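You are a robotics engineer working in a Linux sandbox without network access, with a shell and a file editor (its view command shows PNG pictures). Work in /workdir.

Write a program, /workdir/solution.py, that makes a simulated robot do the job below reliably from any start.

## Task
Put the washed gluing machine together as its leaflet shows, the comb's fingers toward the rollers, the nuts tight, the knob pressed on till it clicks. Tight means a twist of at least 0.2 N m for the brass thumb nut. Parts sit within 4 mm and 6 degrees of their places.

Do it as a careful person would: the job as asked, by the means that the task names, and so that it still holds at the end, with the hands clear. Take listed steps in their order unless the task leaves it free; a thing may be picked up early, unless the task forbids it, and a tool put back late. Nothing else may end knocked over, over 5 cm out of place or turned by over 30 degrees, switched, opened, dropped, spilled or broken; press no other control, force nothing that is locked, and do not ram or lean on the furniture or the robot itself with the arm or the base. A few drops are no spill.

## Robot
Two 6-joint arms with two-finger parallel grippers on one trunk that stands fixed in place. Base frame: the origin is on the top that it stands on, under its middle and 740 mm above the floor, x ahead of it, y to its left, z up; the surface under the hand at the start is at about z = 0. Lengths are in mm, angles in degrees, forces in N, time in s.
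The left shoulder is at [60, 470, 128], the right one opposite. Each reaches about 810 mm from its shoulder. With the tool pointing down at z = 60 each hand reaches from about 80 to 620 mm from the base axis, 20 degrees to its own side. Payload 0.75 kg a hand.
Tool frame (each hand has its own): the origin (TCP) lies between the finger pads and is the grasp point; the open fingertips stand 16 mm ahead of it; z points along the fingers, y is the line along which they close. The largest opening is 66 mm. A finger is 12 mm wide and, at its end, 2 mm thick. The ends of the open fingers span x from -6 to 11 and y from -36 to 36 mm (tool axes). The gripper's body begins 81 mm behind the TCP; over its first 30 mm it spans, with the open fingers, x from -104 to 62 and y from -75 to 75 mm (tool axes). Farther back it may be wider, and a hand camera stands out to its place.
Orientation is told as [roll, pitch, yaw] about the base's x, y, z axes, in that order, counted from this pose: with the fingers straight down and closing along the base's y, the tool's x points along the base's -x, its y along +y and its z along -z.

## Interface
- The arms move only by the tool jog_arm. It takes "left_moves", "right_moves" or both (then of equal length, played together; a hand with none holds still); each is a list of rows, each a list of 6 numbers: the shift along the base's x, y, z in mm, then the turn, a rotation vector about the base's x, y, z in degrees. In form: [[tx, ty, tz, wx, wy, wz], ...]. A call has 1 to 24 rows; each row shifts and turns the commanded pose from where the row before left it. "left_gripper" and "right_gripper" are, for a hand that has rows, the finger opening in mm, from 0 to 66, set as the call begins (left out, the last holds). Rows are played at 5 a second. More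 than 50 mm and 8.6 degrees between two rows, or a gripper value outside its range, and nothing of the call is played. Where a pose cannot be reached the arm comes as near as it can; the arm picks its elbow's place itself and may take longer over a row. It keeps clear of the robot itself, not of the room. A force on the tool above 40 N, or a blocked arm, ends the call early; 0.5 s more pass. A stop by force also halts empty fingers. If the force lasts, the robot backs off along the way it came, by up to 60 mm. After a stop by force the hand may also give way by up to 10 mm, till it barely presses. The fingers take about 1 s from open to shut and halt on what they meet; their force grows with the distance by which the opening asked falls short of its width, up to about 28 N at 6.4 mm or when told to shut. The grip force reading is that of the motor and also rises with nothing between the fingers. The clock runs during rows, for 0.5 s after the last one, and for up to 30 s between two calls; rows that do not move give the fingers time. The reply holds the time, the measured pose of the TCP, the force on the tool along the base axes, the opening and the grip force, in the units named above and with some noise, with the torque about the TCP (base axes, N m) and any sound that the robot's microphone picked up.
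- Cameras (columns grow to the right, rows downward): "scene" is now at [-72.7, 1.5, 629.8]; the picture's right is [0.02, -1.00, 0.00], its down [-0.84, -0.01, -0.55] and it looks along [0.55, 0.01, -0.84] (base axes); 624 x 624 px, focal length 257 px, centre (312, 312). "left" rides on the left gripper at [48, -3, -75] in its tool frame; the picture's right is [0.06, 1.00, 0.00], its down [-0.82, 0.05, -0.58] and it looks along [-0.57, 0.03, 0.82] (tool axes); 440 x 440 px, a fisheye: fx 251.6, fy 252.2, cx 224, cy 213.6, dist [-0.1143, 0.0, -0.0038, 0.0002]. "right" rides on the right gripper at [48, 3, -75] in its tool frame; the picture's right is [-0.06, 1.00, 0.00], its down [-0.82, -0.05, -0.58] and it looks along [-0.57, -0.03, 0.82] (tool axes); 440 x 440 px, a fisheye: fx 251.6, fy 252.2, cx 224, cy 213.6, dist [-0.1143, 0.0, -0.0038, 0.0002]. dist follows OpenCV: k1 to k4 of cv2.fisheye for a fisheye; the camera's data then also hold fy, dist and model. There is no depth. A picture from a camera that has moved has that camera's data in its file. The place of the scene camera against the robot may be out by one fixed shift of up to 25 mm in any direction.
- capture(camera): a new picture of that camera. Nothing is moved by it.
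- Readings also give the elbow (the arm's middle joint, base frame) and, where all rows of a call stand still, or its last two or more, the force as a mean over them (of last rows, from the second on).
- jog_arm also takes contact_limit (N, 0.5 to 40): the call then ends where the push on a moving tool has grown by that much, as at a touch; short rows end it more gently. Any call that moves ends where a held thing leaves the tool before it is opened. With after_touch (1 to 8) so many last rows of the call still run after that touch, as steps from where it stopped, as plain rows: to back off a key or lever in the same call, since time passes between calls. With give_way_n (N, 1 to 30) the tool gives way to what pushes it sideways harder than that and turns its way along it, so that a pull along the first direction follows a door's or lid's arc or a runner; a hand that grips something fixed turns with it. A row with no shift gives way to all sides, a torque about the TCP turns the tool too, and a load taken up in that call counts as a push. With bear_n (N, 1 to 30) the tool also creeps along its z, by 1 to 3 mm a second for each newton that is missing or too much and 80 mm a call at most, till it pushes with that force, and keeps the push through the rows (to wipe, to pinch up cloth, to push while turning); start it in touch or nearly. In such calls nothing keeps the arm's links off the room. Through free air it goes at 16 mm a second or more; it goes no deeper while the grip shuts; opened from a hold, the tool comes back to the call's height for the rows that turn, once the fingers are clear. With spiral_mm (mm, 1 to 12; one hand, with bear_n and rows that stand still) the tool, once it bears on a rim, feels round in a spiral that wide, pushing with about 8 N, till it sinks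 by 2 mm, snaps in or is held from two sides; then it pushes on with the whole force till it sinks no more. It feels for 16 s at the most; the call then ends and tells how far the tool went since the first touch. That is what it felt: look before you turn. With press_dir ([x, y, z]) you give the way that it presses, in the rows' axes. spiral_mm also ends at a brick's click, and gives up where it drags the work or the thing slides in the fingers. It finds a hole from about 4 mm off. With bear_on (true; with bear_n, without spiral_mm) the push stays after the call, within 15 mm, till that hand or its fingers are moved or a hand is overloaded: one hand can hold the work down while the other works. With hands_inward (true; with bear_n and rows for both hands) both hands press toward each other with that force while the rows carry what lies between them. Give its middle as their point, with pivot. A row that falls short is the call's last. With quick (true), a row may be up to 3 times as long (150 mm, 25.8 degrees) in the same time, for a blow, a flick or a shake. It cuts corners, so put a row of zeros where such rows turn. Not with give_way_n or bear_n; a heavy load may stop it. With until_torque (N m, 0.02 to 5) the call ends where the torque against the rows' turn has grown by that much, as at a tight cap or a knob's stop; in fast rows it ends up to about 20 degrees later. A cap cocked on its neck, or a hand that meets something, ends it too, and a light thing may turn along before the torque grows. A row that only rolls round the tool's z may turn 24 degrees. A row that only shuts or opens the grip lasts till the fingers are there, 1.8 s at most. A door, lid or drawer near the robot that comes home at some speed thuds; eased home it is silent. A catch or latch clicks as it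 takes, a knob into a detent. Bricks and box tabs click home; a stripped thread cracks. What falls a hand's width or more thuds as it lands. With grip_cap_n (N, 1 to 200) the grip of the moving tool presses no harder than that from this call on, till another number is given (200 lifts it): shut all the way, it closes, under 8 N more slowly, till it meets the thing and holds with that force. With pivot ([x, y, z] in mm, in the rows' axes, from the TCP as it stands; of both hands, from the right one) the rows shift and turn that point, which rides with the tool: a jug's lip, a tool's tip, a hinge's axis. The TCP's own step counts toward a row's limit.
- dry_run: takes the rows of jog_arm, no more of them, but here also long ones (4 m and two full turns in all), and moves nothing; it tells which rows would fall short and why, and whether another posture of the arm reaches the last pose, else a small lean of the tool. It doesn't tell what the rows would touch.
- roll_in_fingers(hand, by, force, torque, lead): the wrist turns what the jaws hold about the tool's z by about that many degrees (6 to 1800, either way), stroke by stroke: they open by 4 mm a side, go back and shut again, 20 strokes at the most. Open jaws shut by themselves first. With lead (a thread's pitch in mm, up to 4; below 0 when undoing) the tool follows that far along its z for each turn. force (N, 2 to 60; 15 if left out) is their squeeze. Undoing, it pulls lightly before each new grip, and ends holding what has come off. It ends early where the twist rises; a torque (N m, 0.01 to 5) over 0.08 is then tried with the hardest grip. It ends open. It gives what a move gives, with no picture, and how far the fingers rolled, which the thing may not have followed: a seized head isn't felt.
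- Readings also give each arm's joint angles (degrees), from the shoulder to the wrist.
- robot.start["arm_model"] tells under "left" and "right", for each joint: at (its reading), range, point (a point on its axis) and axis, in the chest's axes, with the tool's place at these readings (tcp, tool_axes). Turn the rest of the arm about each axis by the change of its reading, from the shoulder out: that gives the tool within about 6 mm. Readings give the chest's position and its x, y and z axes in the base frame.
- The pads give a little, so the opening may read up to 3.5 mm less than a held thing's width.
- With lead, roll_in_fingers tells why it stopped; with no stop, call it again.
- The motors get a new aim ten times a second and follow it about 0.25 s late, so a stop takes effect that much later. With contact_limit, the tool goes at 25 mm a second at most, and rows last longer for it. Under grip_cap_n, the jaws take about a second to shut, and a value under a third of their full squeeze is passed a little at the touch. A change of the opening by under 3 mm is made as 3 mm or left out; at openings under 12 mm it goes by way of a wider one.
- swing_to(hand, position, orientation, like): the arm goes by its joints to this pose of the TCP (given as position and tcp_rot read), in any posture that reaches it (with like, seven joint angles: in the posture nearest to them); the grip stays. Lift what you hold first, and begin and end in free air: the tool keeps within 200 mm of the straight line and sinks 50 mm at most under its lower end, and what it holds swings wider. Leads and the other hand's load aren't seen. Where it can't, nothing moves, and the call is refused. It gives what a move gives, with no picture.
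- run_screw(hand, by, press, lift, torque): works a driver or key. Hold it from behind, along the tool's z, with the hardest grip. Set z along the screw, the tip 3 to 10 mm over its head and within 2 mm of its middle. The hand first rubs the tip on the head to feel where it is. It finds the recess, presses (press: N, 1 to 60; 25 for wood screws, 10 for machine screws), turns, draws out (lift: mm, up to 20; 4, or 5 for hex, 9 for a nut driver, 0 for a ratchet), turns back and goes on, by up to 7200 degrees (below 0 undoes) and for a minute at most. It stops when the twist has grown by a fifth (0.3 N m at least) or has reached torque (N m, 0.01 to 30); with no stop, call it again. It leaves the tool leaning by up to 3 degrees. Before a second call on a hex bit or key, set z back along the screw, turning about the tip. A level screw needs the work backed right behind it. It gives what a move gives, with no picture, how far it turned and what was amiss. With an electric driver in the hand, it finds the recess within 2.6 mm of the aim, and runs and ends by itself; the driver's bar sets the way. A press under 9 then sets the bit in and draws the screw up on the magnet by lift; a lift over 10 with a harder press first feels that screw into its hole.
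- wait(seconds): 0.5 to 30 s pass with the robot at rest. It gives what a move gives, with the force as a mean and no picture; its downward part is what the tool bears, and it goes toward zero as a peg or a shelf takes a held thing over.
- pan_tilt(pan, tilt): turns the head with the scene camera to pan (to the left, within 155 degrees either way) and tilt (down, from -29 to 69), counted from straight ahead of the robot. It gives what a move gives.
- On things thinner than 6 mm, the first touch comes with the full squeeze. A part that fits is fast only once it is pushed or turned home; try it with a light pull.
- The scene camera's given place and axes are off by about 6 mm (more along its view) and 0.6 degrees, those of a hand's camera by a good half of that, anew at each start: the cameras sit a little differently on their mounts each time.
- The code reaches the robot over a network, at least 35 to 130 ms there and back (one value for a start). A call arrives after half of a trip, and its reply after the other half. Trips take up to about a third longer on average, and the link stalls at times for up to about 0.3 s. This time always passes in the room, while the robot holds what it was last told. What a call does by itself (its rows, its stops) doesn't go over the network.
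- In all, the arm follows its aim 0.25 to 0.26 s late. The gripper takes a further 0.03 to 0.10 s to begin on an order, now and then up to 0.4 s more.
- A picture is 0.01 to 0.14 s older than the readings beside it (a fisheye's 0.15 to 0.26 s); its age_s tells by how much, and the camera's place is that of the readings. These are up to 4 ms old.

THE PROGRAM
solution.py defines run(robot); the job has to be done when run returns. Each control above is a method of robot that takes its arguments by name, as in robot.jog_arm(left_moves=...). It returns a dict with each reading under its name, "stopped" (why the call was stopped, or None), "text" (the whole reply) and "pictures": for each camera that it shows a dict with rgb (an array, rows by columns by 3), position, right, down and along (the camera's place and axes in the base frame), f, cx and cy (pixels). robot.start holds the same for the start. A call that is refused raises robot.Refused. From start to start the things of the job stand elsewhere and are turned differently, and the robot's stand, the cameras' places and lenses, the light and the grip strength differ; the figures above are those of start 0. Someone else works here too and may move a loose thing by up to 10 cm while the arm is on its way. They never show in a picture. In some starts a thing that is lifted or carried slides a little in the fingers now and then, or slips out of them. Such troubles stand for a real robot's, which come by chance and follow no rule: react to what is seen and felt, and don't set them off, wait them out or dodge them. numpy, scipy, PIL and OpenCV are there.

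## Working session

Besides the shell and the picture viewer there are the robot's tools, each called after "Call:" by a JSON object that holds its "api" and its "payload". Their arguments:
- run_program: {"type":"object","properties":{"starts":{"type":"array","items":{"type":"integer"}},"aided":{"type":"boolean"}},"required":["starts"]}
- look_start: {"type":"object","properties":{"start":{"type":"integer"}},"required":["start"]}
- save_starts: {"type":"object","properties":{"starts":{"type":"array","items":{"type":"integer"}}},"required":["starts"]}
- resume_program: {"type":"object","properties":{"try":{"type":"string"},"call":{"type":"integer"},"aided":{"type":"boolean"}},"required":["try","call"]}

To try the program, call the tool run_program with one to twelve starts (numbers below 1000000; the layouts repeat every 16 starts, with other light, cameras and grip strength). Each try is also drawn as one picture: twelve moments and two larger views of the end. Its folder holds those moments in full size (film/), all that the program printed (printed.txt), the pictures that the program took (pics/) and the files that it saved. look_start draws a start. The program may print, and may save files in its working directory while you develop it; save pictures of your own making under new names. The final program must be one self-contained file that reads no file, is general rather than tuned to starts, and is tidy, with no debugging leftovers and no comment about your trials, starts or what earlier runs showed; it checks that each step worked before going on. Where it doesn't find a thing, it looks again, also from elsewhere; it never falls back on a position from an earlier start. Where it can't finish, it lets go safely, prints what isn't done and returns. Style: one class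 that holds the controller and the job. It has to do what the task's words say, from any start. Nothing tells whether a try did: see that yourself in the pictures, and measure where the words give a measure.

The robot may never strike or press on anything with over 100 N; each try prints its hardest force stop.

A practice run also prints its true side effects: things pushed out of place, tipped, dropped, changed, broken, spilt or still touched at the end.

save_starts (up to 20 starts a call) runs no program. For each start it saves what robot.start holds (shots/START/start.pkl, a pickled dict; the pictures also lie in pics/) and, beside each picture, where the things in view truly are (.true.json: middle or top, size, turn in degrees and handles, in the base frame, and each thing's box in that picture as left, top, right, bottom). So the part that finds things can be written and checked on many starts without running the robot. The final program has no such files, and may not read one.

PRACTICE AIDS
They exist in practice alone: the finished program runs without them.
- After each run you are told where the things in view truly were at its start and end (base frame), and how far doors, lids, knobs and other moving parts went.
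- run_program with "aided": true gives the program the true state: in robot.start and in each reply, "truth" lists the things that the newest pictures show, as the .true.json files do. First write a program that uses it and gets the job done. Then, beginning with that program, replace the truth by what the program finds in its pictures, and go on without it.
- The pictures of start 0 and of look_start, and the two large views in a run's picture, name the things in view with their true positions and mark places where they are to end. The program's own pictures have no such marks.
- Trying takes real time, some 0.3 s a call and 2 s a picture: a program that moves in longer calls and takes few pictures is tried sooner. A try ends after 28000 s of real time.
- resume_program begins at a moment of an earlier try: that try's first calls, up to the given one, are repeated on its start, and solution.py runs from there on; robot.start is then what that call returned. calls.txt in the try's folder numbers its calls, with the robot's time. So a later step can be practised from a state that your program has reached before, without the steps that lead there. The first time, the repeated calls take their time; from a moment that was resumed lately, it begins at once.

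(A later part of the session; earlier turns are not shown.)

View /tmp/a.png

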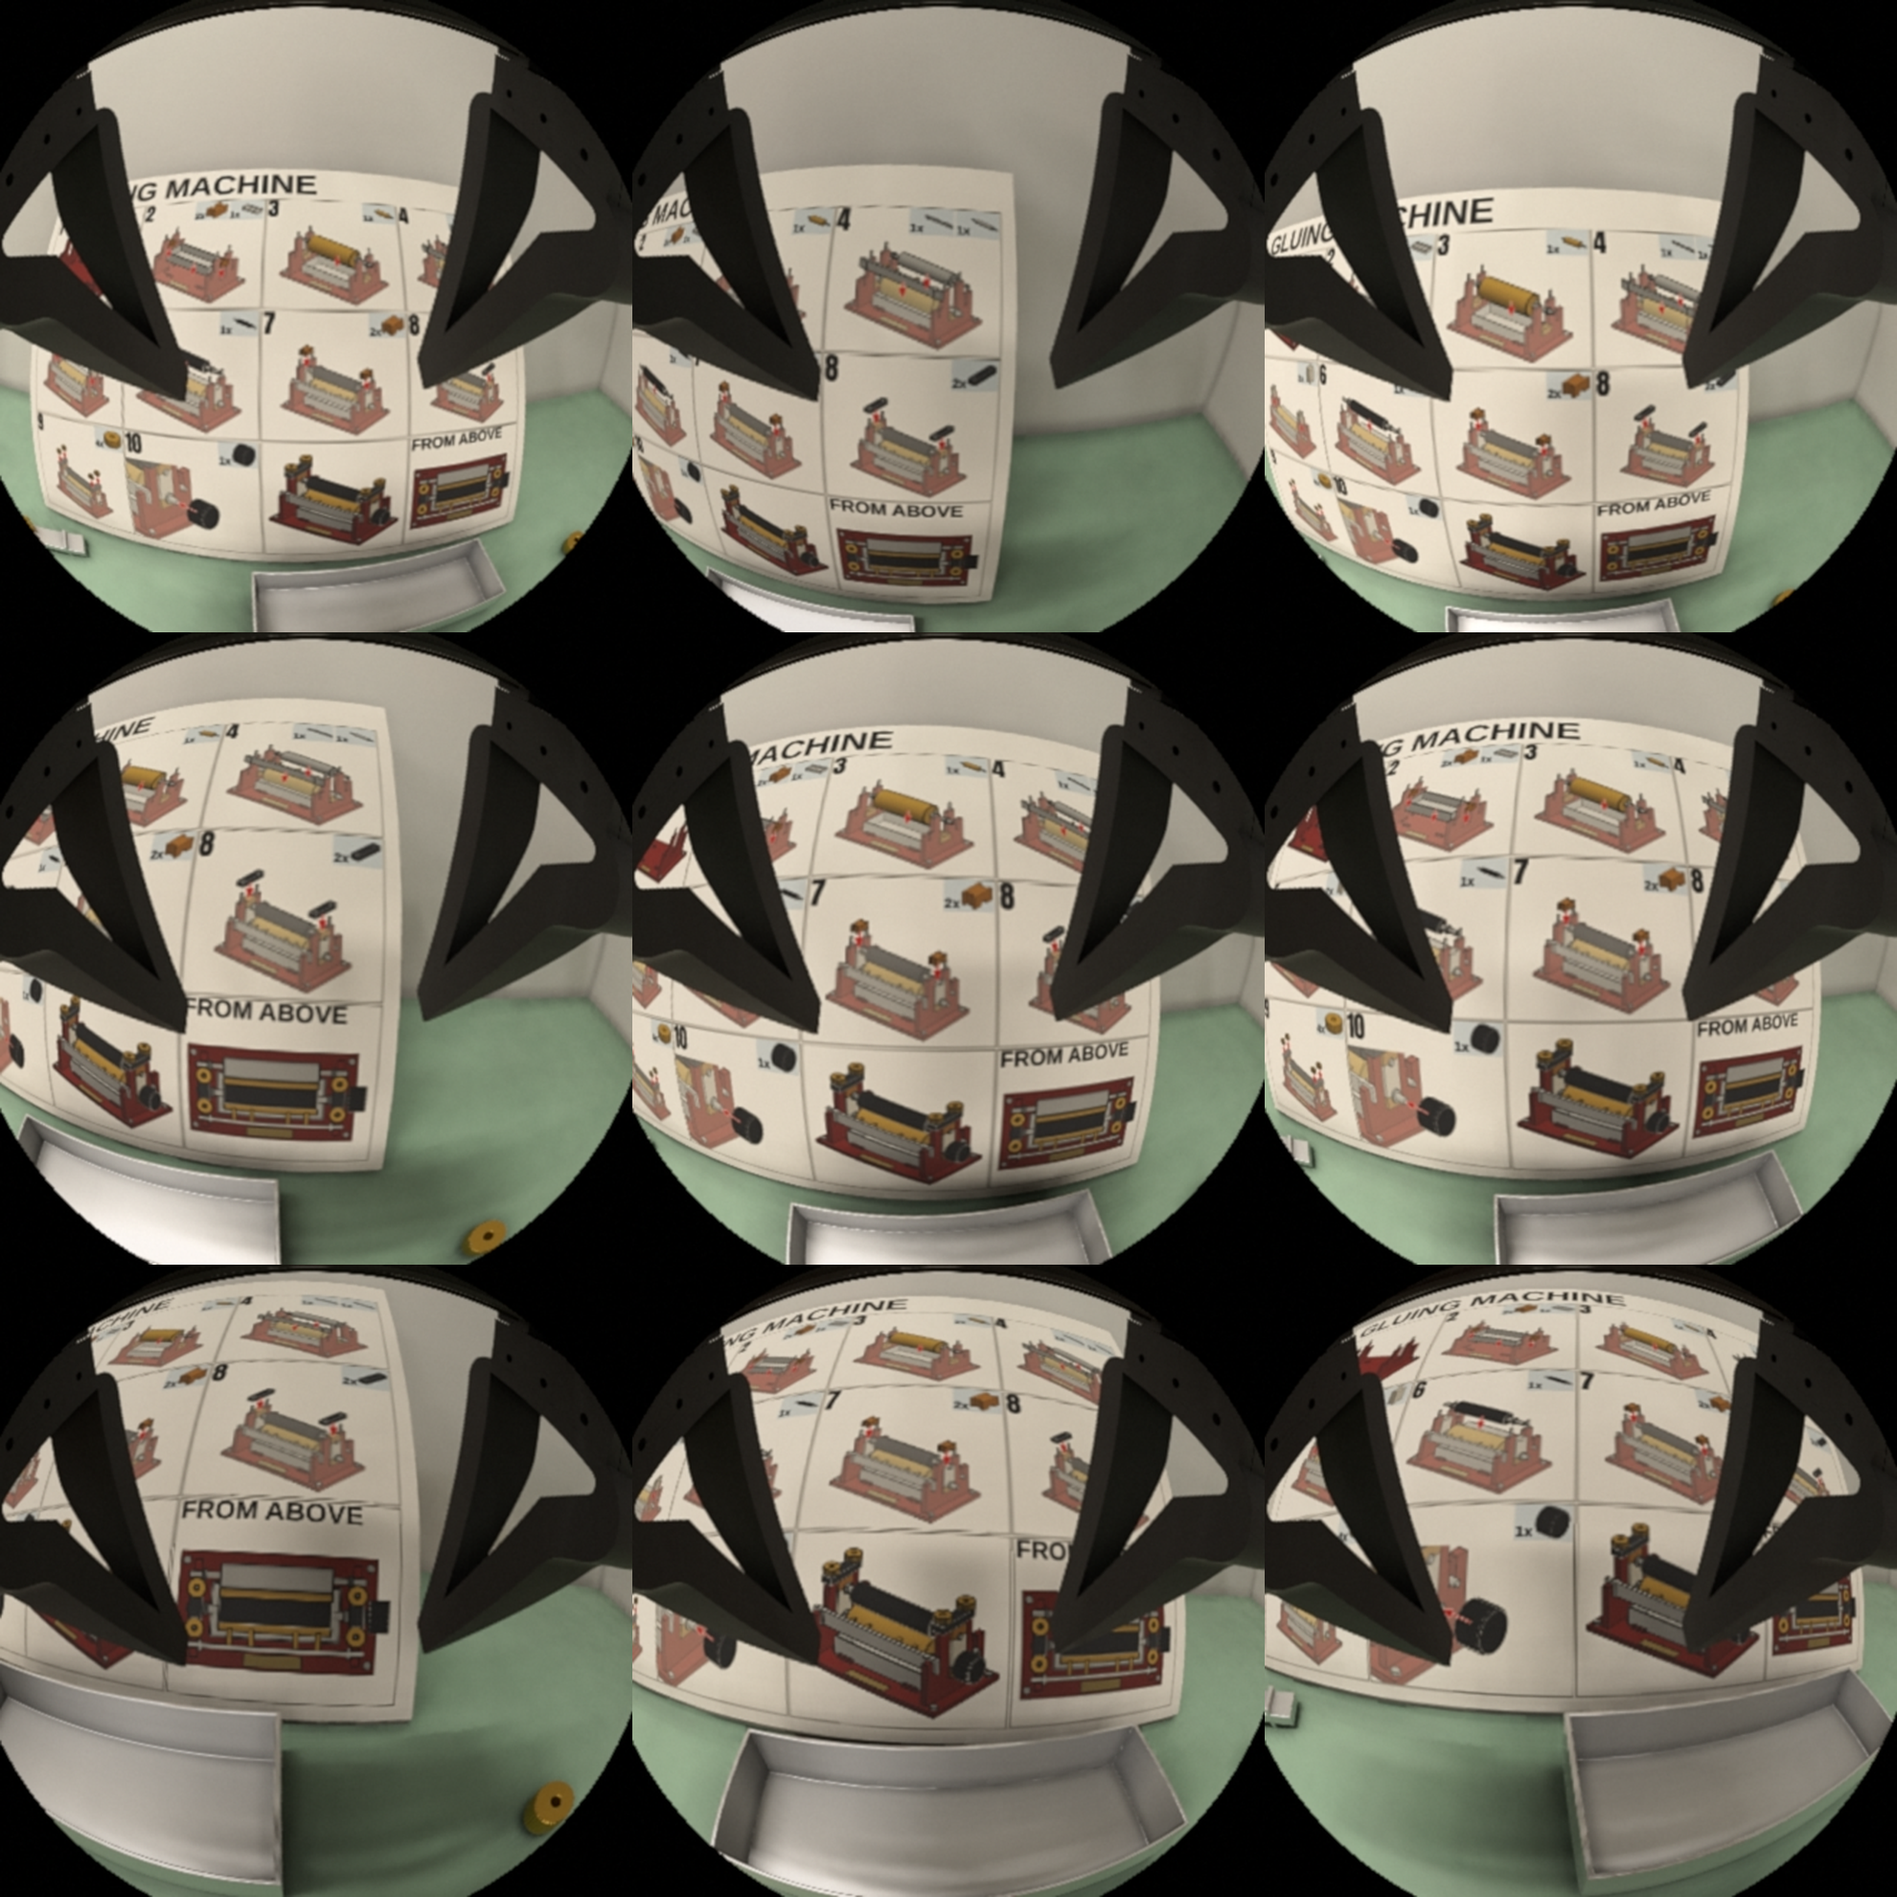

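```bash
cd /workdir/dev && cat > kin.py <<'EOF'
import numpy as np
from scipy.spatial.transform import Rotation as Rot
R0=np.diag([-1.,1,-1])
def rot_of(rpy): return Rot.from_euler('xyz',rpy,degrees=True).as_matrix()@R0
def rpy_of(R): return Rot.from_matrix(R@R0).as_euler('xyz',degrees=True)
def T_of(R,p):
    T=np.eye(4); T[:3,:3]=R; T[:3,3]=p; return T
def rv(v): return Rot.from_rotvec(v).as_matrix()
def inv(T): return T_of(T[:3,:3].T,-T[:3,:3].T@T[:3,3])
class Chain:
    def __init__(s,m,chest):
        k=[0,1,3,4,5,6]
        s.at=np.radians(np.array(m['at'])[k]); s.rng=np.radians(np.array(m['range'])[k])
        s.pt=np.array(m['point'])[k]+chest; ax=np.array(m['axis'])[k]; s.ax=ax/np.linalg.norm(ax,axis=1)[:,None]
        u,_,v=np.linalg.svd(np.array(m['tool_axes']).T)
        s.T0=T_of(u@v,np.array(m['tcp'])+chest)
    def fk(s,q,jac=False):
        T=np.eye(4); A=[];P=[]
        for i in range(6):
            A.append(T[:3,:3]@s.ax[i]); P.append(T[:3,:3]@s.pt[i]+T[:3,3])
            R=rv(s.ax[i]*(q[i]-s.at[i])); T=T@T_of(R,s.pt[i]-R@s.pt[i])
        T=T@s.T0
        if not jac: return T
        A=np.array(A);P=np.array(P)
        return T,np.vstack([np.cross(A,T[:3,3]-P).T,A.T])
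    def ik(s,T,q):
        q=np.array(q,float)
        for i in range(50):
            Tq,J=s.fk(q,True); e=np.r_[T[:3,3]-Tq[:3,3],200*Rot.from_matrix(T[:3,:3]@Tq[:3,:3].T).as_rotvec()]
            if np.linalg.norm(e)<1e-3: return q,True
            J[3:]*=200
            d=np.linalg.solve(J.T@J+np.eye(6)*4,J.T@e); q=np.clip(q+d*min(1,0.4/np.abs(d).max()),s.rng[:,0],s.rng[:,1])
        return q,np.linalg.norm(e)<0.1
def q_of(r,h): return np.radians(np.array(r[h+'_joint angles'])[[0,1,3,4,5,6]])
def T_read(r,h): return T_of(rot_of(r[h+'_tcp_rot']),r[h+'_position'])
def delta(Ta,Tb): return np.r_[Tb[:3,3]-Ta[:3,3],Rot.from_matrix(Tb[:3,:3]@Ta[:3,:3].T).as_rotvec(degrees=True)]
EOF
cd /workdir; python3 -c "
import pickle,sys; sys.path.insert(0,'dev')
from kin import *
np.set_printoptions(precision=2,suppress=True,linewidth=150)
for s in range(16):
    d=pickle.load(open(f'shots/{s}/start.pkl','rb'))
    for h in ['left','right']:
        c=Chain(d['arm_model'][h],np.array(d['chest position']))
        T=c.fk(np.radians([0,0,90,0,0,0]))
        print(s,h,T[:3,3],rpy_of(c.fk(np.radians([0,0,90,0,90,0]))[:3,:3]),delta(T_read(d,h),c.fk(q_of(d,h))),d[h+'_position'],d[h+'_tcp_rot'], d['chest position']) if s<6 else None
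    p=d['pictures']
    print(s,p['scene']['f'],p['scene']['position'],d['head pan, tilt'],[ (p[h]['f'],p[h]['fy'],p[h]['cx'],p[h]['cy'],p[h]['dist'][0]) for h in ['left','right']])
    for h in ['left','right']:
        C=T_of(np.array([p[h]['right'],p[h]['down'],p[h]['along']]).T,p[h]['position']); X=inv(T_read(d,h))@C
        if s<3: print(X[:3].T.ravel())
"

```

```text
0 left [619.36 469.96 428.25] [-0.   -0.04  0.05] [-0.11 -0.05  0.49 -0.   -0.14 -0.04] [395.9, 469.2, 262.4] [0.1, 1.2, -0.1] [0.1, -0.0, 128.1]
0 right [ 619.39 -470.1   428.14] [-0.   -0.04 -0.05] [-0.   -0.32  0.32 -0.   -0.01 -0.04] [360.6, -335.0, 269.9] [-0.4, 1.1, 0.1] [0.1, -0.0, 128.1]
0 256.6 [-72.7   1.5 629.8] [1.0, 56.7] [(251.6, 252.2, 224.0, 213.6, np.float64(-0.1143)), (251.6, 252.2, 224.0, 213.6, np.float64(-0.1143))]
[  0.06   1.    -0.    -0.82   0.05  -0.58  -0.57   0.04   0.82  47.96  -3.45 -74.52]
[ -0.06   1.    -0.    -0.82  -0.05  -0.57  -0.57  -0.03   0.82  47.13   3.26 -74.43]
1 left [619.33 470.05 428.13] [ 0.   -0.04  0.05] [-0.26 -0.34 -0.27 -0.02  0.03 -0.08] [278.4, 76.2, 268.0] [1.2, 0.7, -0.4] [-0.0, 0.0, 128.1]
1 right [ 619.3  -469.99  428.25] [ 0.   -0.05 -0.05] [-0.15 -0.06 -0.35 -0.11  0.03 -0.04] [313.1, -162.6, 269.2] [-0.9, 0.9, 0.4] [-0.0, 0.0, 128.1]
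1 249.8 [-77.2  10.2 626. ] [7.0, 59.2] [(251.6, 252.2, 224.0, 213.6, np.float64(-0.1143)), (251.6, 252.2, 224.0, 213.6, np.float64(-0.1143))]
[  0.06   1.     0.    -0.82   0.05  -0.57  -0.57   0.03   0.82  47.28  -3.37 -74.41]
[ -0.06   1.     0.    -0.82  -0.05  -0.58  -0.57  -0.04   0.82  46.93   3.06 -73.73]
2 left [619.42 470.3  427.87] [ 0.   -0.04  0.05] [-0.18  0.54  0.35 -0.    0.06  0.02] [283.4, 54.8, 268.2] [1.1, 0.6, -0.4] [0.1, 0.3, 127.9]
2 right [ 619.34 -469.79  428.07] [-0.   -0.05 -0.05] [ 0.14  0.33 -0.17 -0.    0.02  0.01] [278.5, -218.7, 325.9] [-0.7, 0.8, 0.2] [0.1, 0.3, 127.9]
2 251.7 [-77.6  -0.3 625.1] [-0.2, 59.8] [(251.6, 252.2, 224.0, 213.6, np.float64(-0.1143)), (251.6, 252.2, 224.0, 213.6, np.float64(-0.1143))]
[  0.06   1.    -0.    -0.82   0.05  -0.57  -0.57   0.04   0.82  47.55  -3.69 -74.89]
[ -0.06   1.    -0.    -0.82  -0.05  -0.57  -0.57  -0.03   0.82  46.73   3.05 -74.3 ]
3 left [619.32 469.75 428.02] [-0.   -0.04  0.05] [-0.61  0.19 -0.08 -0.01  0.06  0.15] [300.0, 470.0, 314.1] [0.0, 1.0, -0.3] [-0.0, -0.2, 128.0]
3 right [ 619.29 -470.14  428.16] [-0.   -0.04 -0.04] [ 0.09 -0.46 -0.18 -0.07 -0.03  0.02] [270.3, -229.2, 318.4] [-0.9, 0.7, 0.1] [-0.0, -0.2, 128.0]
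3 255.4 [-70.8  -3.9 631.9] [-2.5, 55.3] [(251.6, 252.2, 224.0, 213.6, np.float64(-0.1143)), (251.6, 252.2, 224.0, 213.6, np.float64(-0.1143))]
4 left [619.28 470.16 428.09] [-0.01 -0.04  0.05] [ 0.04  0.17 -0.2  -0.01  0.03  0.01] [286.7, 30.2, 267.4] [1.3, 0.7, -0.5] [0.0, 0.1, 128.0]
4 right [ 619.27 -469.91  428.19] [-0.   -0.05 -0.04] [ 0.52  0.08 -0.23 -0.09 -0.02  0.05] [327.0, -260.3, 270.0] [-0.7, 1.0, 0.4] [0.0, 0.1, 128.0]
4 273.9 [-70.  -10.7 633.2] [-6.8, 54.4] [(251.6, 252.2, 224.0, 213.6, np.float64(-0.1143)), (251.6, 252.2, 224.0, 213.6, np.float64(-0.1143))]
5 left [619.15 469.94 428.04] [-0.01 -0.04  0.04] [-0.44 -0.18 -0.27  0.01  0.06 -0.09] [284.5, 48.0, 268.5] [1.1, 0.6, -0.4] [-0.1, 0.0, 128.0]
5 right [ 619.17 -470.03  428.2 ] [ 0.   -0.04 -0.04] [ 0.1  -0.23 -0.25 -0.1  -0.04 -0.08] [312.6, -278.4, 321.7] [-0.7, 0.9, 0.3] [-0.1, 0.0, 128.0]
5 296.9 [-68.2  -2.9 634.5] [-1.8, 53.6] [(251.6, 252.2, 224.0, 213.6, np.float64(-0.1143)), (251.6, 252.2, 224.0, 213.6, np.float64(-0.1143))]
6 256.9 [-64.9  -1.4 638.4] [-0.8, 51.3] [(251.6, 252.2, 224.0, 213.6, np.float64(-0.1143)), (251.6, 252.2, 224.0, 213.6, np.float64(-0.1143))]
7 323.3 [-76.6  -8.6 626.4] [-5.9, 58.9] [(251.6, 252.2, 224.0, 213.6, np.float64(-0.1143)), (251.6, 252.2, 224.0, 213.6, np.float64(-0.1143))]
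8 282.5 [-82.    1.2 621.4] [0.9, 62.4] [(251.6, 252.2, 224.0, 213.6, np.float64(-0.1143)), (251.6, 252.2, 224.0, 213.6, np.float64(-0.1143))]
9 284.8 [-74.9  -7.5 628. ] [-5.0, 57.9] [(251.6, 252.2, 224.0, 213.6, np.float64(-0.1143)), (251.6, 252.2, 224.0, 213.6, np.float64(-0.1143))]
10 318.3 [-78.1 -19.2 626.7] [-13.2, 58.7] [(251.6, 252.2, 224.0, 213.6, np.float64(-0.1143)), (251.6, 252.2, 224.0, 213.6, np.float64(-0.1143))]
11 256.8 [-79.1  -8.6 624.2] [-6.1, 60.4] [(251.6, 252.2, 224.0, 213.6, np.float64(-0.1143)), (251.6, 252.2, 224.0, 213.6, np.float64(-0.1143))]
12 256.4 [-77.6  -4.1 625.2] [-2.8, 59.7] [(251.6, 252.2, 224.0, 213.6, np.float64(-0.1143)), (251.6, 252.2, 224.0, 213.6, np.float64(-0.1143))]
13 243.3 [-79.   -1.7 623.9] [-1.2, 60.6] [(251.6, 252.2, 224.0, 213.6, np.float64(-0.1143)), (251.6, 252.2, 224.0, 213.6, np.float64(-0.1143))]
14 237.4 [-87.7 -13.2 617.9] [-10.4, 65.1] [(251.6, 252.2, 224.0, 213.6, np.float64(-0.1143)), (251.6, 252.2, 224.0, 213.6, np.float64(-0.1143))]
15 302.9 [-77.4 -14.4 626.5] [-9.9, 58.9] [(251.6, 252.2, 224.0, 213.6, np.float64(-0.1143)), (251.6, 252.2, 224.0, 213.6, np.float64(-0.1143))]
```

```bash
cd /workdir; python3 -c "
from PIL import Image, ImageDraw
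W=Image.new('RGB',(4*440,4*330))
for s in range(16):
    im=Image.open(f'shots/{s}/pics/000_right.png').crop((0,0,440,330))
    ImageDraw.Draw(im).text((5,5),str(s),fill=(255,255,0))
    W.paste(im,((s%4)*440,(s//4)*330))
W.save('/tmp/a.png')
"
```

```text
(no output)
```

View /tmp/a.png

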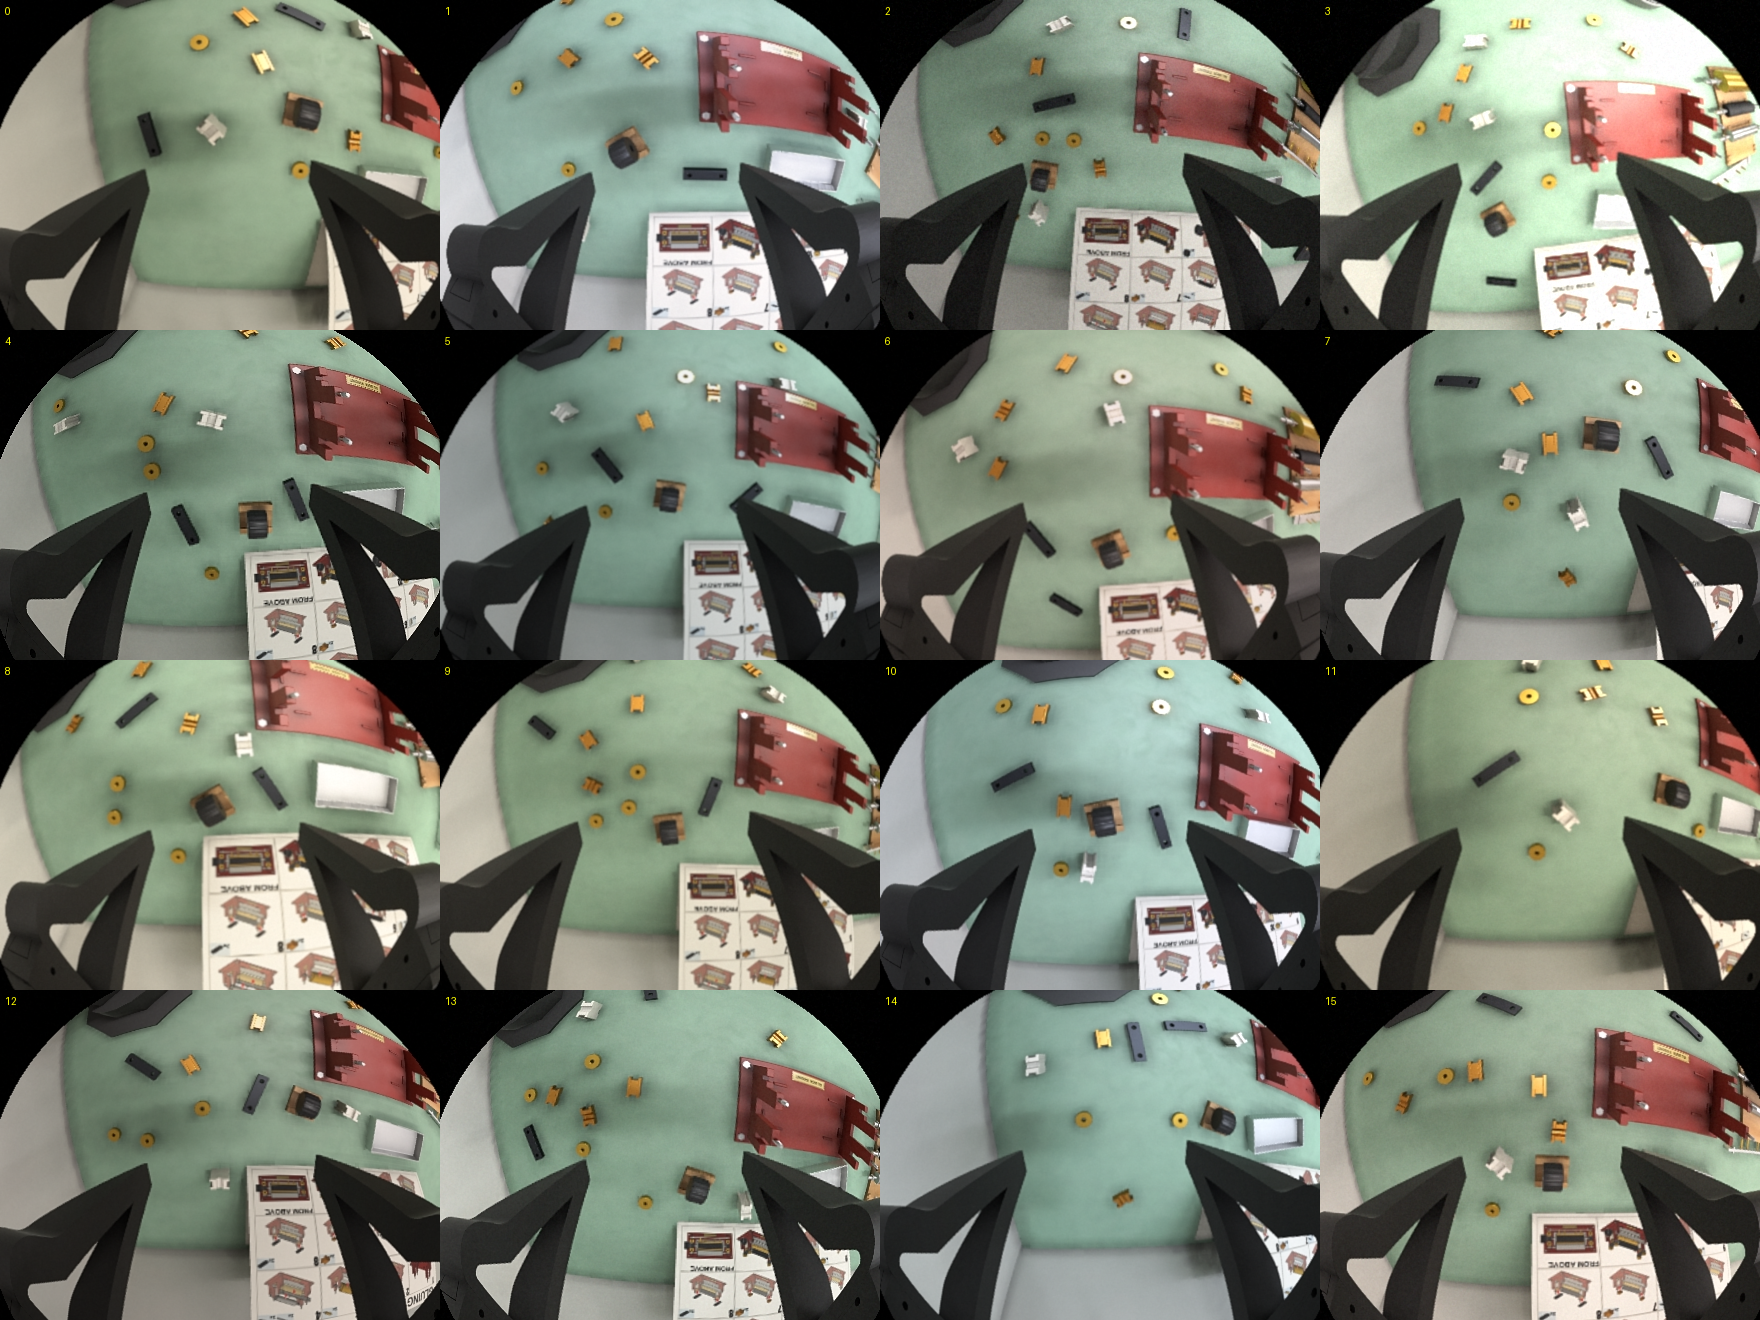

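```bash
cd /workdir && cat > solution.py <<'EOF'
import os, sys, time, pickle
sys.path.insert(0,'/workdir/dev')
from kin import *
def run(robot):
    s=robot.start
    ch={h:Chain(s['arm_model'][h],np.array([0,0,128.])) for h in ('left','right')}
    cmd={h:T_read(s,h) for h in ch}; qc={h:q_of(s,h) for h in ch}
    log=[]
    def send(Ts,n=None,still=2):
        ds={h:delta(cmd[h],T) for h,T in Ts.items()}
        m=n or max(int(max(np.linalg.norm(d[:3])/30,np.linalg.norm(d[3:])/7,0))+1 for d in ds.values())
        r=robot.jog_arm(**{h+'_moves':[list(d/m)]*m+[[0]*6]*still for h,d in ds.items()})
        for h,T in Ts.items():
            cmd[h]=T; qc[h],ok=ch[h].ik(T,qc[h])
        log.append(dict(r=r,qc=dict(qc),cmd=dict(cmd)))
    for pr,pl in (([330,-130,220],[330,130,220]),([250,-330,200],[420,400,200])):
        send({'right':T_of(R0,pr),'left':T_of(R0,pl)})
        for j in range(6):
            for d in (3,-0.5,-0.5,-0.5,-0.5,-1,-3,0.3,0.3,0.4,2):
                Ts={}
                for h in ch:
                    q=qc[h].copy(); q[j]+=np.radians(d*(0.6 if j<3 else 1)); Ts[h]=ch[h].fk(q)
                send(Ts,still=1)
        for k in range(3):
            r=robot.wait(seconds=2); log.append(dict(r=r,qc=dict(qc),cmd=dict(cmd)))
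    pickle.dump(log,open('log.pkl','wb'))
EOF
```

```text
(no output)
```

Call:
{"api": "run_program", "payload": {"starts": [13,4]}}

```text
start 13: the program ran to its end; ended at 150 s after 140 calls; force stops 0; side effects: none; picture: runs/003_start13/film.png
truly, at the start (base frame, mm): 
truly, at the end (base frame, mm):

start 4: the program ran to its end; ended at 155 s after 140 calls; force stops 0; side effects: none; picture: runs/003_start4/film.png
truly, at the start (base frame, mm): glue pan middle [451.0, -44.0, 14.0], turned 95.0 degrees; bronze half bearing middle [167.0, -90.0, 8.0], turned -143.0 degrees; white spacer block middle [312.0, -285.0, 21.0], turned 158.0 degrees; bronze half bearing middle [119.0, -324.0, 8.0], turned -130.0 degrees; black cap bar middle [445.0, -175.0, 6.0], turned -67.0 degrees; bronze half bearing middle [164.0, -226.0, 8.0], turned -60.0 degrees; white spacer block middle [254.0, -517.0, 21.0], turned -1.0 degrees; bronze half bearing middle [278.0, -350.0, 8.0], turned -125.0 degrees; black cap bar middle [476.0, -349.0, 6.0], turned 105.0 degrees; brass glue roller middle [159.0, 262.0, 38.0], turned 178.0 degrees; rubber feed roller middle [228.0, 267.0, 28.0], turned 178.0 degrees; steel metering roller middle [288.0, 264.0, 27.0], turned 178.0 degrees; pick-off comb middle [498.0, 275.0, 11.0], turned 89.0 degrees; brass thumb nut middle [378.0, -384.0, 7.0], turned -1.0 degrees; brass thumb nut middle [208.0, -543.0, 7.0], turned -2.0 degrees; brass thumb nut middle [333.0, -384.0, 7.0], turned -77.0 degrees
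truly, at the end (base frame, mm): glue pan middle [451.0, -44.0, 14.0], turned 95.0 degrees; bronze half bearing middle [167.0, -90.0, 8.0], turned -143.0 degrees; white spacer block middle [312.0, -285.0, 21.0], turned 158.0 degrees; bronze half bearing middle [119.0, -324.0, 8.0], turned -130.0 degrees; black cap bar middle [445.0, -175.0, 6.0], turned -67.0 degrees; bronze half bearing middle [164.0, -226.0, 8.0], turned -60.0 degrees; white spacer block middle [254.0, -517.0, 21.0], turned -1.0 degrees; bronze half bearing middle [278.0, -350.0, 8.0], turned -125.0 degrees; black cap bar middle [476.0, -349.0, 6.0], turned 105.0 degrees; brass glue roller middle [159.0, 262.0, 38.0], turned 178.0 degrees; rubber feed roller middle [228.0, 267.0, 28.0], turned 178.0 degrees; steel metering roller middle [288.0, 264.0, 27.0], turned 178.0 degrees; pick-off comb middle [498.0, 275.0, 11.0], turned 89.0 degrees; brass thumb nut middle [378.0, -384.0, 7.0], turned -1.0 degrees; brass thumb nut middle [208.0, -543.0, 7.0], turned -2.0 degrees; brass thumb nut middle [333.0, -384.0, 7.0], turned -77.0 degrees
```

```bash
ls /workdir/runs
```

```text
002_start0
003_start13
003_start4
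```

```bash
cd /workdir; python3 -c "
import pickle,sys; sys.path.insert(0,'dev')
from kin import *
np.set_printoptions(precision=2,suppress=True,linewidth=170,floatmode='fixed')
L=pickle.load(open('runs/003_start13/log.pkl','rb'))
h='right'
pq=None
for i,l in enumerate(L[:70]):
    r=l['r']; q=q_of(r,h)
    print(i,np.degrees(l['qc'][h]-(pq if pq is not None else 0)),np.degrees(l['qc'][h]-q),r[h+'_contact_force'],r['time_s']); pq=l['qc'][h]
"; ls -la --time-style=full-iso runs/003_start*/ | grep -E "log.pkl|solution"; python3 -c "import matplotlib; print(matplotlib.__version__)"; which gcc g++ cc; python3 -c "import numba"
```

```text
0 [51.55 14.90 71.84  0.04 93.30 51.50] [ 0.15  0.60 -1.36  0.04  0.60  0.40] [-2.8, -3.8, -1.6] 2.0
1 [ 1.80 -0.00  0.00  0.00 -0.00  0.00] [ 0.25  0.50 -1.16 -0.06  0.40  0.10] [-2.7, -4.2, -1.5] 3.0
2 [-0.30 -0.00  0.00 -0.00 -0.00  0.00] [-0.05  0.40 -1.06 -0.06  0.40  0.10] [-3.5, -3.6, -1.9] 3.9
3 [-0.30 -0.00  0.00 -0.00 -0.00  0.00] [-0.35  0.40 -1.06  0.04  0.30  0.00] [-3.5, -2.7, -1.6] 4.9
4 [-0.30 -0.00  0.00 -0.00 -0.00  0.00] [-0.35  0.40 -1.06  0.04  0.30  0.00] [-3.1, -2.7, -1.7] 5.9
5 [-0.30 -0.00  0.00 -0.00 -0.00  0.00] [-0.45  0.40 -1.06  0.14  0.40  0.00] [-2.4, -2.5, -1.9] 6.9
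6 [-0.60 -0.00  0.00 -0.00 -0.00  0.00] [-0.45  0.40 -1.06  0.24  0.30  0.00] [-3.3, -3.2, -1.9] 7.8
7 [-1.80 -0.00  0.00 -0.00 -0.00 -0.00] [-0.15  0.40 -1.06 -0.06  0.40  0.10] [-2.2, -2.6, -1.3] 8.8
8 [ 0.18 -0.00  0.00  0.00 -0.00 -0.00] [ 0.03  0.40 -0.96 -0.06  0.30  0.10] [-3.4, -3.1, -2.3] 9.8
9 [ 0.18 -0.00  0.00  0.00 -0.00 -0.00] [ 0.21  0.40 -0.96  0.04  0.40  0.10] [-1.5, -1.7, -0.8] 10.8
10 [ 0.24 -0.00  0.00  0.00 -0.00 -0.00] [ 0.25  0.40 -0.96  0.04  0.40  0.00] [-1.2, -2.0, -0.6] 11.7
11 [ 1.20 -0.00  0.00  0.00 -0.00  0.00] [ 0.15  0.40 -0.96  0.14  0.50 -0.10] [0.1, -1.5, -0.9] 12.8
12 [-0.00  1.80  0.00 -0.00 -0.00 -0.00] [ 0.15  0.40 -0.96  0.04  0.40  0.00] [-2.4, -4.3, -2.1] 13.8
13 [-0.00 -0.30  0.00  0.00 -0.00 -0.00] [ 0.15  0.10 -0.96  0.04  0.60  0.00] [-0.1, -0.7, 0.1] 14.8
14 [-0.00 -0.30  0.00  0.00 -0.00 -0.00] [ 0.15 -0.20 -0.96  0.04  0.40  0.00] [-0.4, 0.5, -1.1] 15.8
15 [-0.00 -0.30  0.00  0.00 -0.00 -0.00] [ 0.05 -0.50 -0.96  0.24  0.40 -0.10] [0.1, 1.2, -0.2] 16.7
16 [-0.00 -0.30  0.00  0.00 -0.00 -0.00] [ 0.05 -0.70 -0.96  0.24  0.50 -0.10] [2.4, 1.6, -0.5] 17.7
17 [-0.00 -0.60  0.00 -0.00 -0.00 -0.00] [ 0.05 -0.90 -0.76  0.04  0.10 -0.10] [2.3, 1.8, -0.9] 18.7
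18 [-0.00 -1.80  0.00 -0.00 -0.00 -0.00] [ 0.05 -0.90 -0.66 -0.06  0.10 -0.10] [1.0, 0.3, -2.4] 19.7
19 [-0.00  0.18  0.00  0.00 -0.00 -0.00] [ 0.05 -0.72 -0.66 -0.06  0.10 -0.10] [0.7, 0.1, -2.9] 20.7
20 [-0.00  0.18  0.00  0.00 -0.00 -0.00] [ 0.05 -0.54 -0.66 -0.06  0.50 -0.10] [2.4, 2.8, 1.0] 21.6
21 [-0.00  0.24  0.00  0.00 -0.00 -0.00] [ 0.05 -0.30 -0.66 -0.06  0.50 -0.10] [1.7, 1.9, 0.3] 22.6
22 [-0.00  1.20  0.00 -0.00 -0.00 -0.00] [ 0.05  0.60 -0.76  0.04  0.50 -0.10] [-1.6, -1.5, -0.3] 23.6
23 [-0.00 -0.00  1.80 -0.00 -0.00 -0.00] [ 0.05  0.60 -0.26  0.04  0.50 -0.10] [0.4, 0.2, 1.4] 24.6
24 [-0.00 -0.00 -0.30  0.00 -0.00 -0.00] [ 0.05  0.40 -0.56  0.14  0.20 -0.10] [0.1, -1.7, 0.4] 25.5
25 [-0.00 -0.00 -0.30  0.00 -0.00 -0.00] [ 0.05  0.20 -0.56  0.14 -0.10 -0.10] [-2.8, -4.7, -1.8] 26.5
26 [-0.00 -0.00 -0.30  0.00 -0.00 -0.00] [ 0.05  0.20 -0.86  0.04  0.20 -0.10] [-1.1, -1.5, -0.8] 27.6
27 [-0.00 -0.00 -0.30  0.00 -0.00 -0.00] [ 0.05  0.20 -1.06  0.04  0.30 -0.10] [-2.9, -3.1, -1.9] 28.6
28 [-0.00 -0.00 -0.60  0.00 -0.00 -0.00] [ 0.05  0.20 -0.76  0.14 -0.00 -0.10] [-2.3, -3.4, -2.5] 29.5
29 [-0.00 -0.00 -1.80 -0.00 -0.00 -0.00] [ 0.05  0.20 -0.76  0.14  0.10 -0.10] [-1.2, -2.1, -2.0] 30.5
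30 [-0.00 -0.00  0.18  0.00 -0.00 -0.00] [ 0.05  0.20 -0.58  0.14  0.40 -0.10] [0.4, 0.8, 0.8] 31.5
31 [-0.00 -0.00  0.18  0.00 -0.00 -0.00] [ 0.05  0.20 -0.40  0.14  0.30 -0.10] [-1.6, -2.0, -0.3] 32.5
32 [-0.00 -0.00  0.24  0.00 -0.00 -0.00] [ 0.05  0.20 -0.66  0.14  0.60 -0.10] [2.7, 1.9, 0.4] 33.4
33 [-0.00 -0.00  1.20 -0.00 -0.00 -0.00] [ 0.05  0.20 -0.56  0.14  0.60 -0.10] [0.5, 1.9, 1.5] 34.4
34 [ 0.00 -0.00  0.00  3.00  0.00  0.00] [ 0.05  0.20 -0.56  0.14  0.30 -0.10] [0.7, -0.2, 0.2] 35.5
35 [-0.00  0.00 -0.00 -0.50  0.00  0.00] [ 0.05  0.20 -0.56  0.04  0.30 -0.10] [-0.8, -1.1, -0.3] 36.5
36 [-0.00  0.00 -0.00 -0.50  0.00  0.00] [ 0.05  0.20 -0.56 -0.06  0.10 -0.10] [-1.4, -3.3, -1.4] 37.5
37 [-0.00  0.00 -0.00 -0.50  0.00  0.00] [ 0.05  0.20 -0.56 -0.06  0.30 -0.10] [-1.3, -1.9, -0.3] 38.4
38 [-0.00  0.00 -0.00 -0.50  0.00  0.00] [ 0.05  0.20 -0.56 -0.16  0.30 -0.10] [0.2, -1.8, -0.3] 39.4
39 [-0.00  0.00 -0.00 -1.00  0.00 -0.00] [ 0.05  0.20 -0.56 -0.06  0.50 -0.10] [-0.6, -0.6, -0.4] 40.4
40 [-0.00 -0.00  0.00 -3.00  0.00 -0.00] [ 0.05  0.20 -0.56 -0.16  0.20 -0.10] [-0.4, 0.2, 0.7] 41.4
41 [ 0.00  0.00 -0.00  0.30  0.00 -0.00] [ 0.05  0.20 -0.56  0.14  0.20 -0.10] [0.9, -0.6, 0.9] 42.3
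42 [ 0.00  0.00 -0.00  0.30  0.00 -0.00] [ 0.05  0.20 -0.56  0.34  0.30 -0.10] [-1.7, -1.0, 0.1] 43.3
43 [ 0.00  0.00 -0.00  0.40  0.00 -0.00] [ 0.05  0.20 -0.56  0.24  0.70 -0.10] [2.8, 2.4, 2.5] 44.3
44 [ 0.00  0.00 -0.00  2.00  0.00  0.00] [ 0.05  0.20 -0.56  0.34  0.10 -0.10] [-0.6, -1.0, -0.4] 45.2
45 [-0.00 -0.00  0.00 -0.00  3.00  0.00] [ 0.05  0.20 -0.56  0.14  0.40 -0.10] [-0.4, -0.8, -0.4] 46.2
46 [-0.00  0.00 -0.00  0.00 -0.50  0.00] [ 0.05  0.20 -0.56  0.14 -0.00 -0.20] [-1.3, -2.0, -0.8] 47.2
47 [-0.00  0.00 -0.00  0.00 -0.50  0.00] [ 0.05  0.20 -0.56  0.14 -0.10 -0.10] [-3.1, -4.7, -1.4] 48.2
48 [-0.00  0.00 -0.00  0.00 -0.50  0.00] [ 0.05  0.20 -0.56  0.14 -0.00 -0.10] [-1.2, -4.0, -0.9] 49.2
49 [-0.00  0.00 -0.00  0.00 -0.50  0.00] [ 0.05  0.20 -0.56  0.14 -0.10 -0.10] [-3.0, -5.0, -1.7] 50.1
50 [-0.00  0.00 -0.00 -0.00 -1.00  0.00] [ 0.05  0.20 -0.56  0.14 -0.00 -0.10] [-0.7, -2.6, -0.1] 51.1
51 [-0.00 -0.00  0.00 -0.00 -3.00  0.00] [ 0.05  0.20 -0.56  0.04  0.20 -0.10] [-0.6, -1.0, 0.4] 52.1
52 [-0.00  0.00 -0.00  0.00  0.30  0.00] [ 0.05  0.20 -0.56  0.04  0.60 -0.10] [1.3, 1.6, 2.1] 53.1
53 [-0.00  0.00 -0.00  0.00  0.30  0.00] [ 0.05  0.20 -0.56  0.04  0.60 -0.10] [-0.6, -0.5, 0.1] 54.1
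54 [-0.00  0.00 -0.00  0.00  0.40  0.00] [ 0.05  0.20 -0.66  0.04  0.80 -0.10] [0.3, 0.9, 1.2] 55.0
55 [-0.00  0.00 -0.00 -0.00  2.00  0.00] [ 0.05  0.20 -0.66  0.24  0.50 -0.20] [-1.0, -1.6, -0.4] 56.0
56 [-0.00 -0.00  0.00  0.00 -0.00  3.00] [ 0.05  0.20 -0.66  0.14  0.50  0.50] [0.1, -0.6, 0.8] 57.2
57 [ 0.00 -0.00  0.00 -0.00 -0.00 -0.50] [ 0.05  0.20 -0.66  0.14  0.40  0.00] [-1.8, -1.4, -0.7] 58.2
58 [ 0.00 -0.00  0.00 -0.00 -0.00 -0.50] [ 0.05  0.20 -0.66  0.04  0.40 -0.30] [-0.9, -2.0, -0.6] 59.2
59 [ 0.00 -0.00  0.00 -0.00 -0.00 -0.50] [ 0.05  0.20 -0.66  0.04  0.60 -0.80] [1.2, 1.6, 1.0] 60.1
60 [ 0.00 -0.00  0.00 -0.00 -0.00 -0.50] [ 0.05  0.20 -0.66 -0.06  0.50 -0.50] [-1.6, -2.1, -0.9] 61.1
61 [ 0.00 -0.00  0.00 -0.00 -0.00 -1.00] [ 0.05  0.20 -0.66  0.04  0.70 -0.50] [1.7, 1.5, 1.6] 62.1
62 [ 0.00 -0.00  0.00 -0.00 -0.00 -3.00] [ 0.05  0.20 -0.66  0.14  0.30 -0.30] [-1.8, -1.7, -0.7] 63.0
63 [-0.00 -0.00  0.00  0.00 -0.00  0.30] [ 0.05  0.20 -0.66  0.14  0.40  0.10] [-2.3, -2.4, -1.1] 64.0
64 [-0.00 -0.00  0.00  0.00 -0.00  0.30] [ 0.05  0.20 -0.66  0.04  0.40  0.40] [-0.9, -1.7, -1.6] 65.0
65 [-0.00 -0.00  0.00  0.00 -0.00  0.40] [ 0.05  0.20 -0.66  0.04  0.50  0.20] [0.4, 0.5, 0.6] 66.0
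66 [-0.00 -0.00  0.00  0.00 -0.00  2.00] [ 0.05  0.20 -0.66 -0.06  0.50  0.50] [-1.7, -2.3, -1.5] 66.9
67 [0.00 0.00 0.00 0.00 0.00 0.00] [ 0.05  0.20 -0.66 -0.06  0.50  0.50] [-1.5, -2.6, -0.7] 69.5
68 [0.00 0.00 0.00 0.00 0.00 0.00] [ 0.05  0.20 -0.66 -0.06  0.50  0.50] [-1.1, -3.0, -1.9] 72.1
69 [0.00 0.00 0.00 0.00 0.00 0.00] [ 0.05  0.20 -0.66 -0.06  0.50  0.50] [-0.7, -2.3, -1.1] 74.7
-rw-r--r-- 1 agent agent 346496 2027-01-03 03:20:10.731533721 +0000 log.pkl
-rw-r--r-- 1 agent agent   1254 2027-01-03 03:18:56.416090060 +0000 solution.py
-rw-r--r-- 1 agent agent 346343 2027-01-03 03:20:11.638280837 +0000 log.pkl
-rw-r--r-- 1 agent agent   1254 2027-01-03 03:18:55.387029092 +0000 solution.pyTraceback (most recent call last):
  File "<string>", line 1, in <module>
    import matplotlib; print(matplotlib.__version__)
    ^^^^^^^^^^^^^^^^^
ModuleNotFoundError: No module named 'matplotlib'
which: no gcc in (/usr/local/sbin:/usr/local/bin:/usr/sbin:/usr/bin:/sbin:/bin)
which: no g++ in (/usr/local/sbin:/usr/local/bin:/usr/sbin:/usr/bin:/sbin:/bin)
which: no cc in (/usr/local/sbin:/usr/local/bin:/usr/sbin:/usr/bin:/sbin:/bin)
Traceback (most recent call last):
  File "<string>", line 1, in <module>
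    import numba
ModuleNotFoundError: No module named 'numba'
```

```bash
cd /workdir/dev && cat > cam.py <<'EOF'
import numpy as np, cv2, json
from kin import *
class Cam:
    def __init__(s,p):
        s.T=T_of(np.array([p['right'],p['down'],p['along']],float).T,p['position'])
        u,_,v=np.linalg.svd(s.T[:3,:3]); s.T[:3,:3]=u@v
        s.f=np.array([p['f'],p.get('fy',p['f'])]); s.c=np.array([p['cx'],p['cy']],float)-0.5
        s.k=np.array(p['dist']) if 'dist' in p else None; s.rgb=p.get('rgb')
    def pix(s,P):
        if s.k is None: return P[...,:2]/P[...,2:]*s.f+s.c
        r=np.hypot(P[...,0],P[...,1])+1e-9; t=np.arctan2(r,P[...,2]); t2=t*t; k=s.k
        td=t*(1+t2*(k[0]+t2*(k[1]+t2*(k[2]+t2*k[3]))))
        return P[...,:2]*(td/r)[...,None]*s.f+s.c
    def proj(s,X,T=None):
        T=s.T if T is None else T
        return s.pix((np.asarray(X,float)-T[:3,3])@T[:3,:3])
    def dirs(s,uv):
        m=(np.asarray(uv,float)-s.c)/s.f
        if s.k is None: d=np.concatenate([m,np.ones(m.shape[:-1]+(1,))],-1); return d/np.linalg.norm(d,axis=-1,keepdims=True)
        td=np.hypot(m[...,0],m[...,1])+1e-9; t=td.copy(); k=s.k
        for i in range(12):
            t2=t*t; t=np.minimum(td/(1+t2*(k[0]+t2*(k[1]+t2*(k[2]+t2*k[3])))),1.5)
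        return np.concatenate([m*(np.sin(t)/td)[...,None],np.cos(t)[...,None]],-1)
    def onz(s,uv,z,T=None):
        T=s.T if T is None else T
        d=s.dirs(uv)@T[:3,:3].T
        return T[:3,3]+d*((z-T[2,3])/d[...,2])[...,None]
def load(path):
    p=json.load(open(path+'.json')); p['rgb']=cv2.imread(path+'.png')[...,::-1].copy(); return Cam(p)
EOF
cd /workdir; python3 -c "
import pickle,sys; sys.path.insert(0,'dev')
from cam import *
np.set_printoptions(precision=1,suppress=True,linewidth=170,floatmode='fixed')
for s in range(16):
    c=load(f'shots/{s}/pics/000_scene')
    im=c.rgb.astype(float); m=((im[...,0]>1.7*im[...,1])&(im[...,0]>1.7*im[...,2])&(im[...,1]<1.35*im[...,2])&(im[...,0]>40)).astype(np.uint8)
    n,l,st,ce=cv2.connectedComponentsWithStats(m); k=1+st[1:,4].argmax()
    v,u=np.nonzero(l==k); P=c.onz(np.c_[u,v],8)
    r=cv2.minAreaRect(P[:,:2].astype(np.float32))
    out=''
    try:
        t=json.load(open(f'shots/{s}/pics/000_scene.true.json'))['things']
        e=[c.onz(np.array([(a['box'][0]+a['box'][2])/2,(a['box'][1]+a['box'][3])/2]),a['centre'][2])-a['centre'] for a in t if 'nut' in a['name'] or 'bearing' in a['name']]
        out=np.mean(e,0)
    except FileNotFoundError: pass
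    print(s,np.array(r[0]),np.array(r[1]),round(r[2]),'front',np.percentile(P[:,0],0.5).round(),out)
"
```

```text
0 [312.6   2.5] [153.7 249.1] 0 front 237.0 [ 7.7 -0.6  0.0]
1 [326.2   7.5] [186.1 252.4] 0 front 235.0 [5.3 3.7 0.0]
2 [318.8 -53.7] [260.1 186.0] 90 front 226.0 [-4.2 -3.7  0.0]
3 [314.5 -51.1] [180.7 256.3] 0 front 226.0 
4 [330.7 -75.2] [188.5 261.9] 1 front 238.0 [ 11.2 -28.8   0.0]
5 [321.8 -51.5] [187.0 263.2] 0 front 230.0 [ 1.2 -3.8  0.0]
6 [328.7  11.1] [184.5 251.7] 0 front 237.0 
7 [331.1 -43.6] [186.6 256.9] 1 front 239.0 
8 [225.5   2.9] [170.9 249.3] 0 front 142.0 
9 [321.8 -47.2] [151.6 255.1] 1 front 247.0 [ 24.8 -12.9   0.0]
10 [ 296.2 -178.5] [269.1 177.7] 89 front 209.0 
11 [326.2 -67.9] [185.3 259.7] 0 front 235.0 [  4.5 -19.1   0.0]
12 [220.9 -53.1] [176.4 258.2] 1 front 135.0 
13 [316.9   3.9] [252.2 185.1] 89 front 225.0 
14 [227.9 -37.7] [255.2 173.5] 90 front 143.0 [11.3  5.3  0.0]
15 [337.6 -49.6] [189.8 259.8] 0 front 244.0 [17.2 -4.1  0.0]
```

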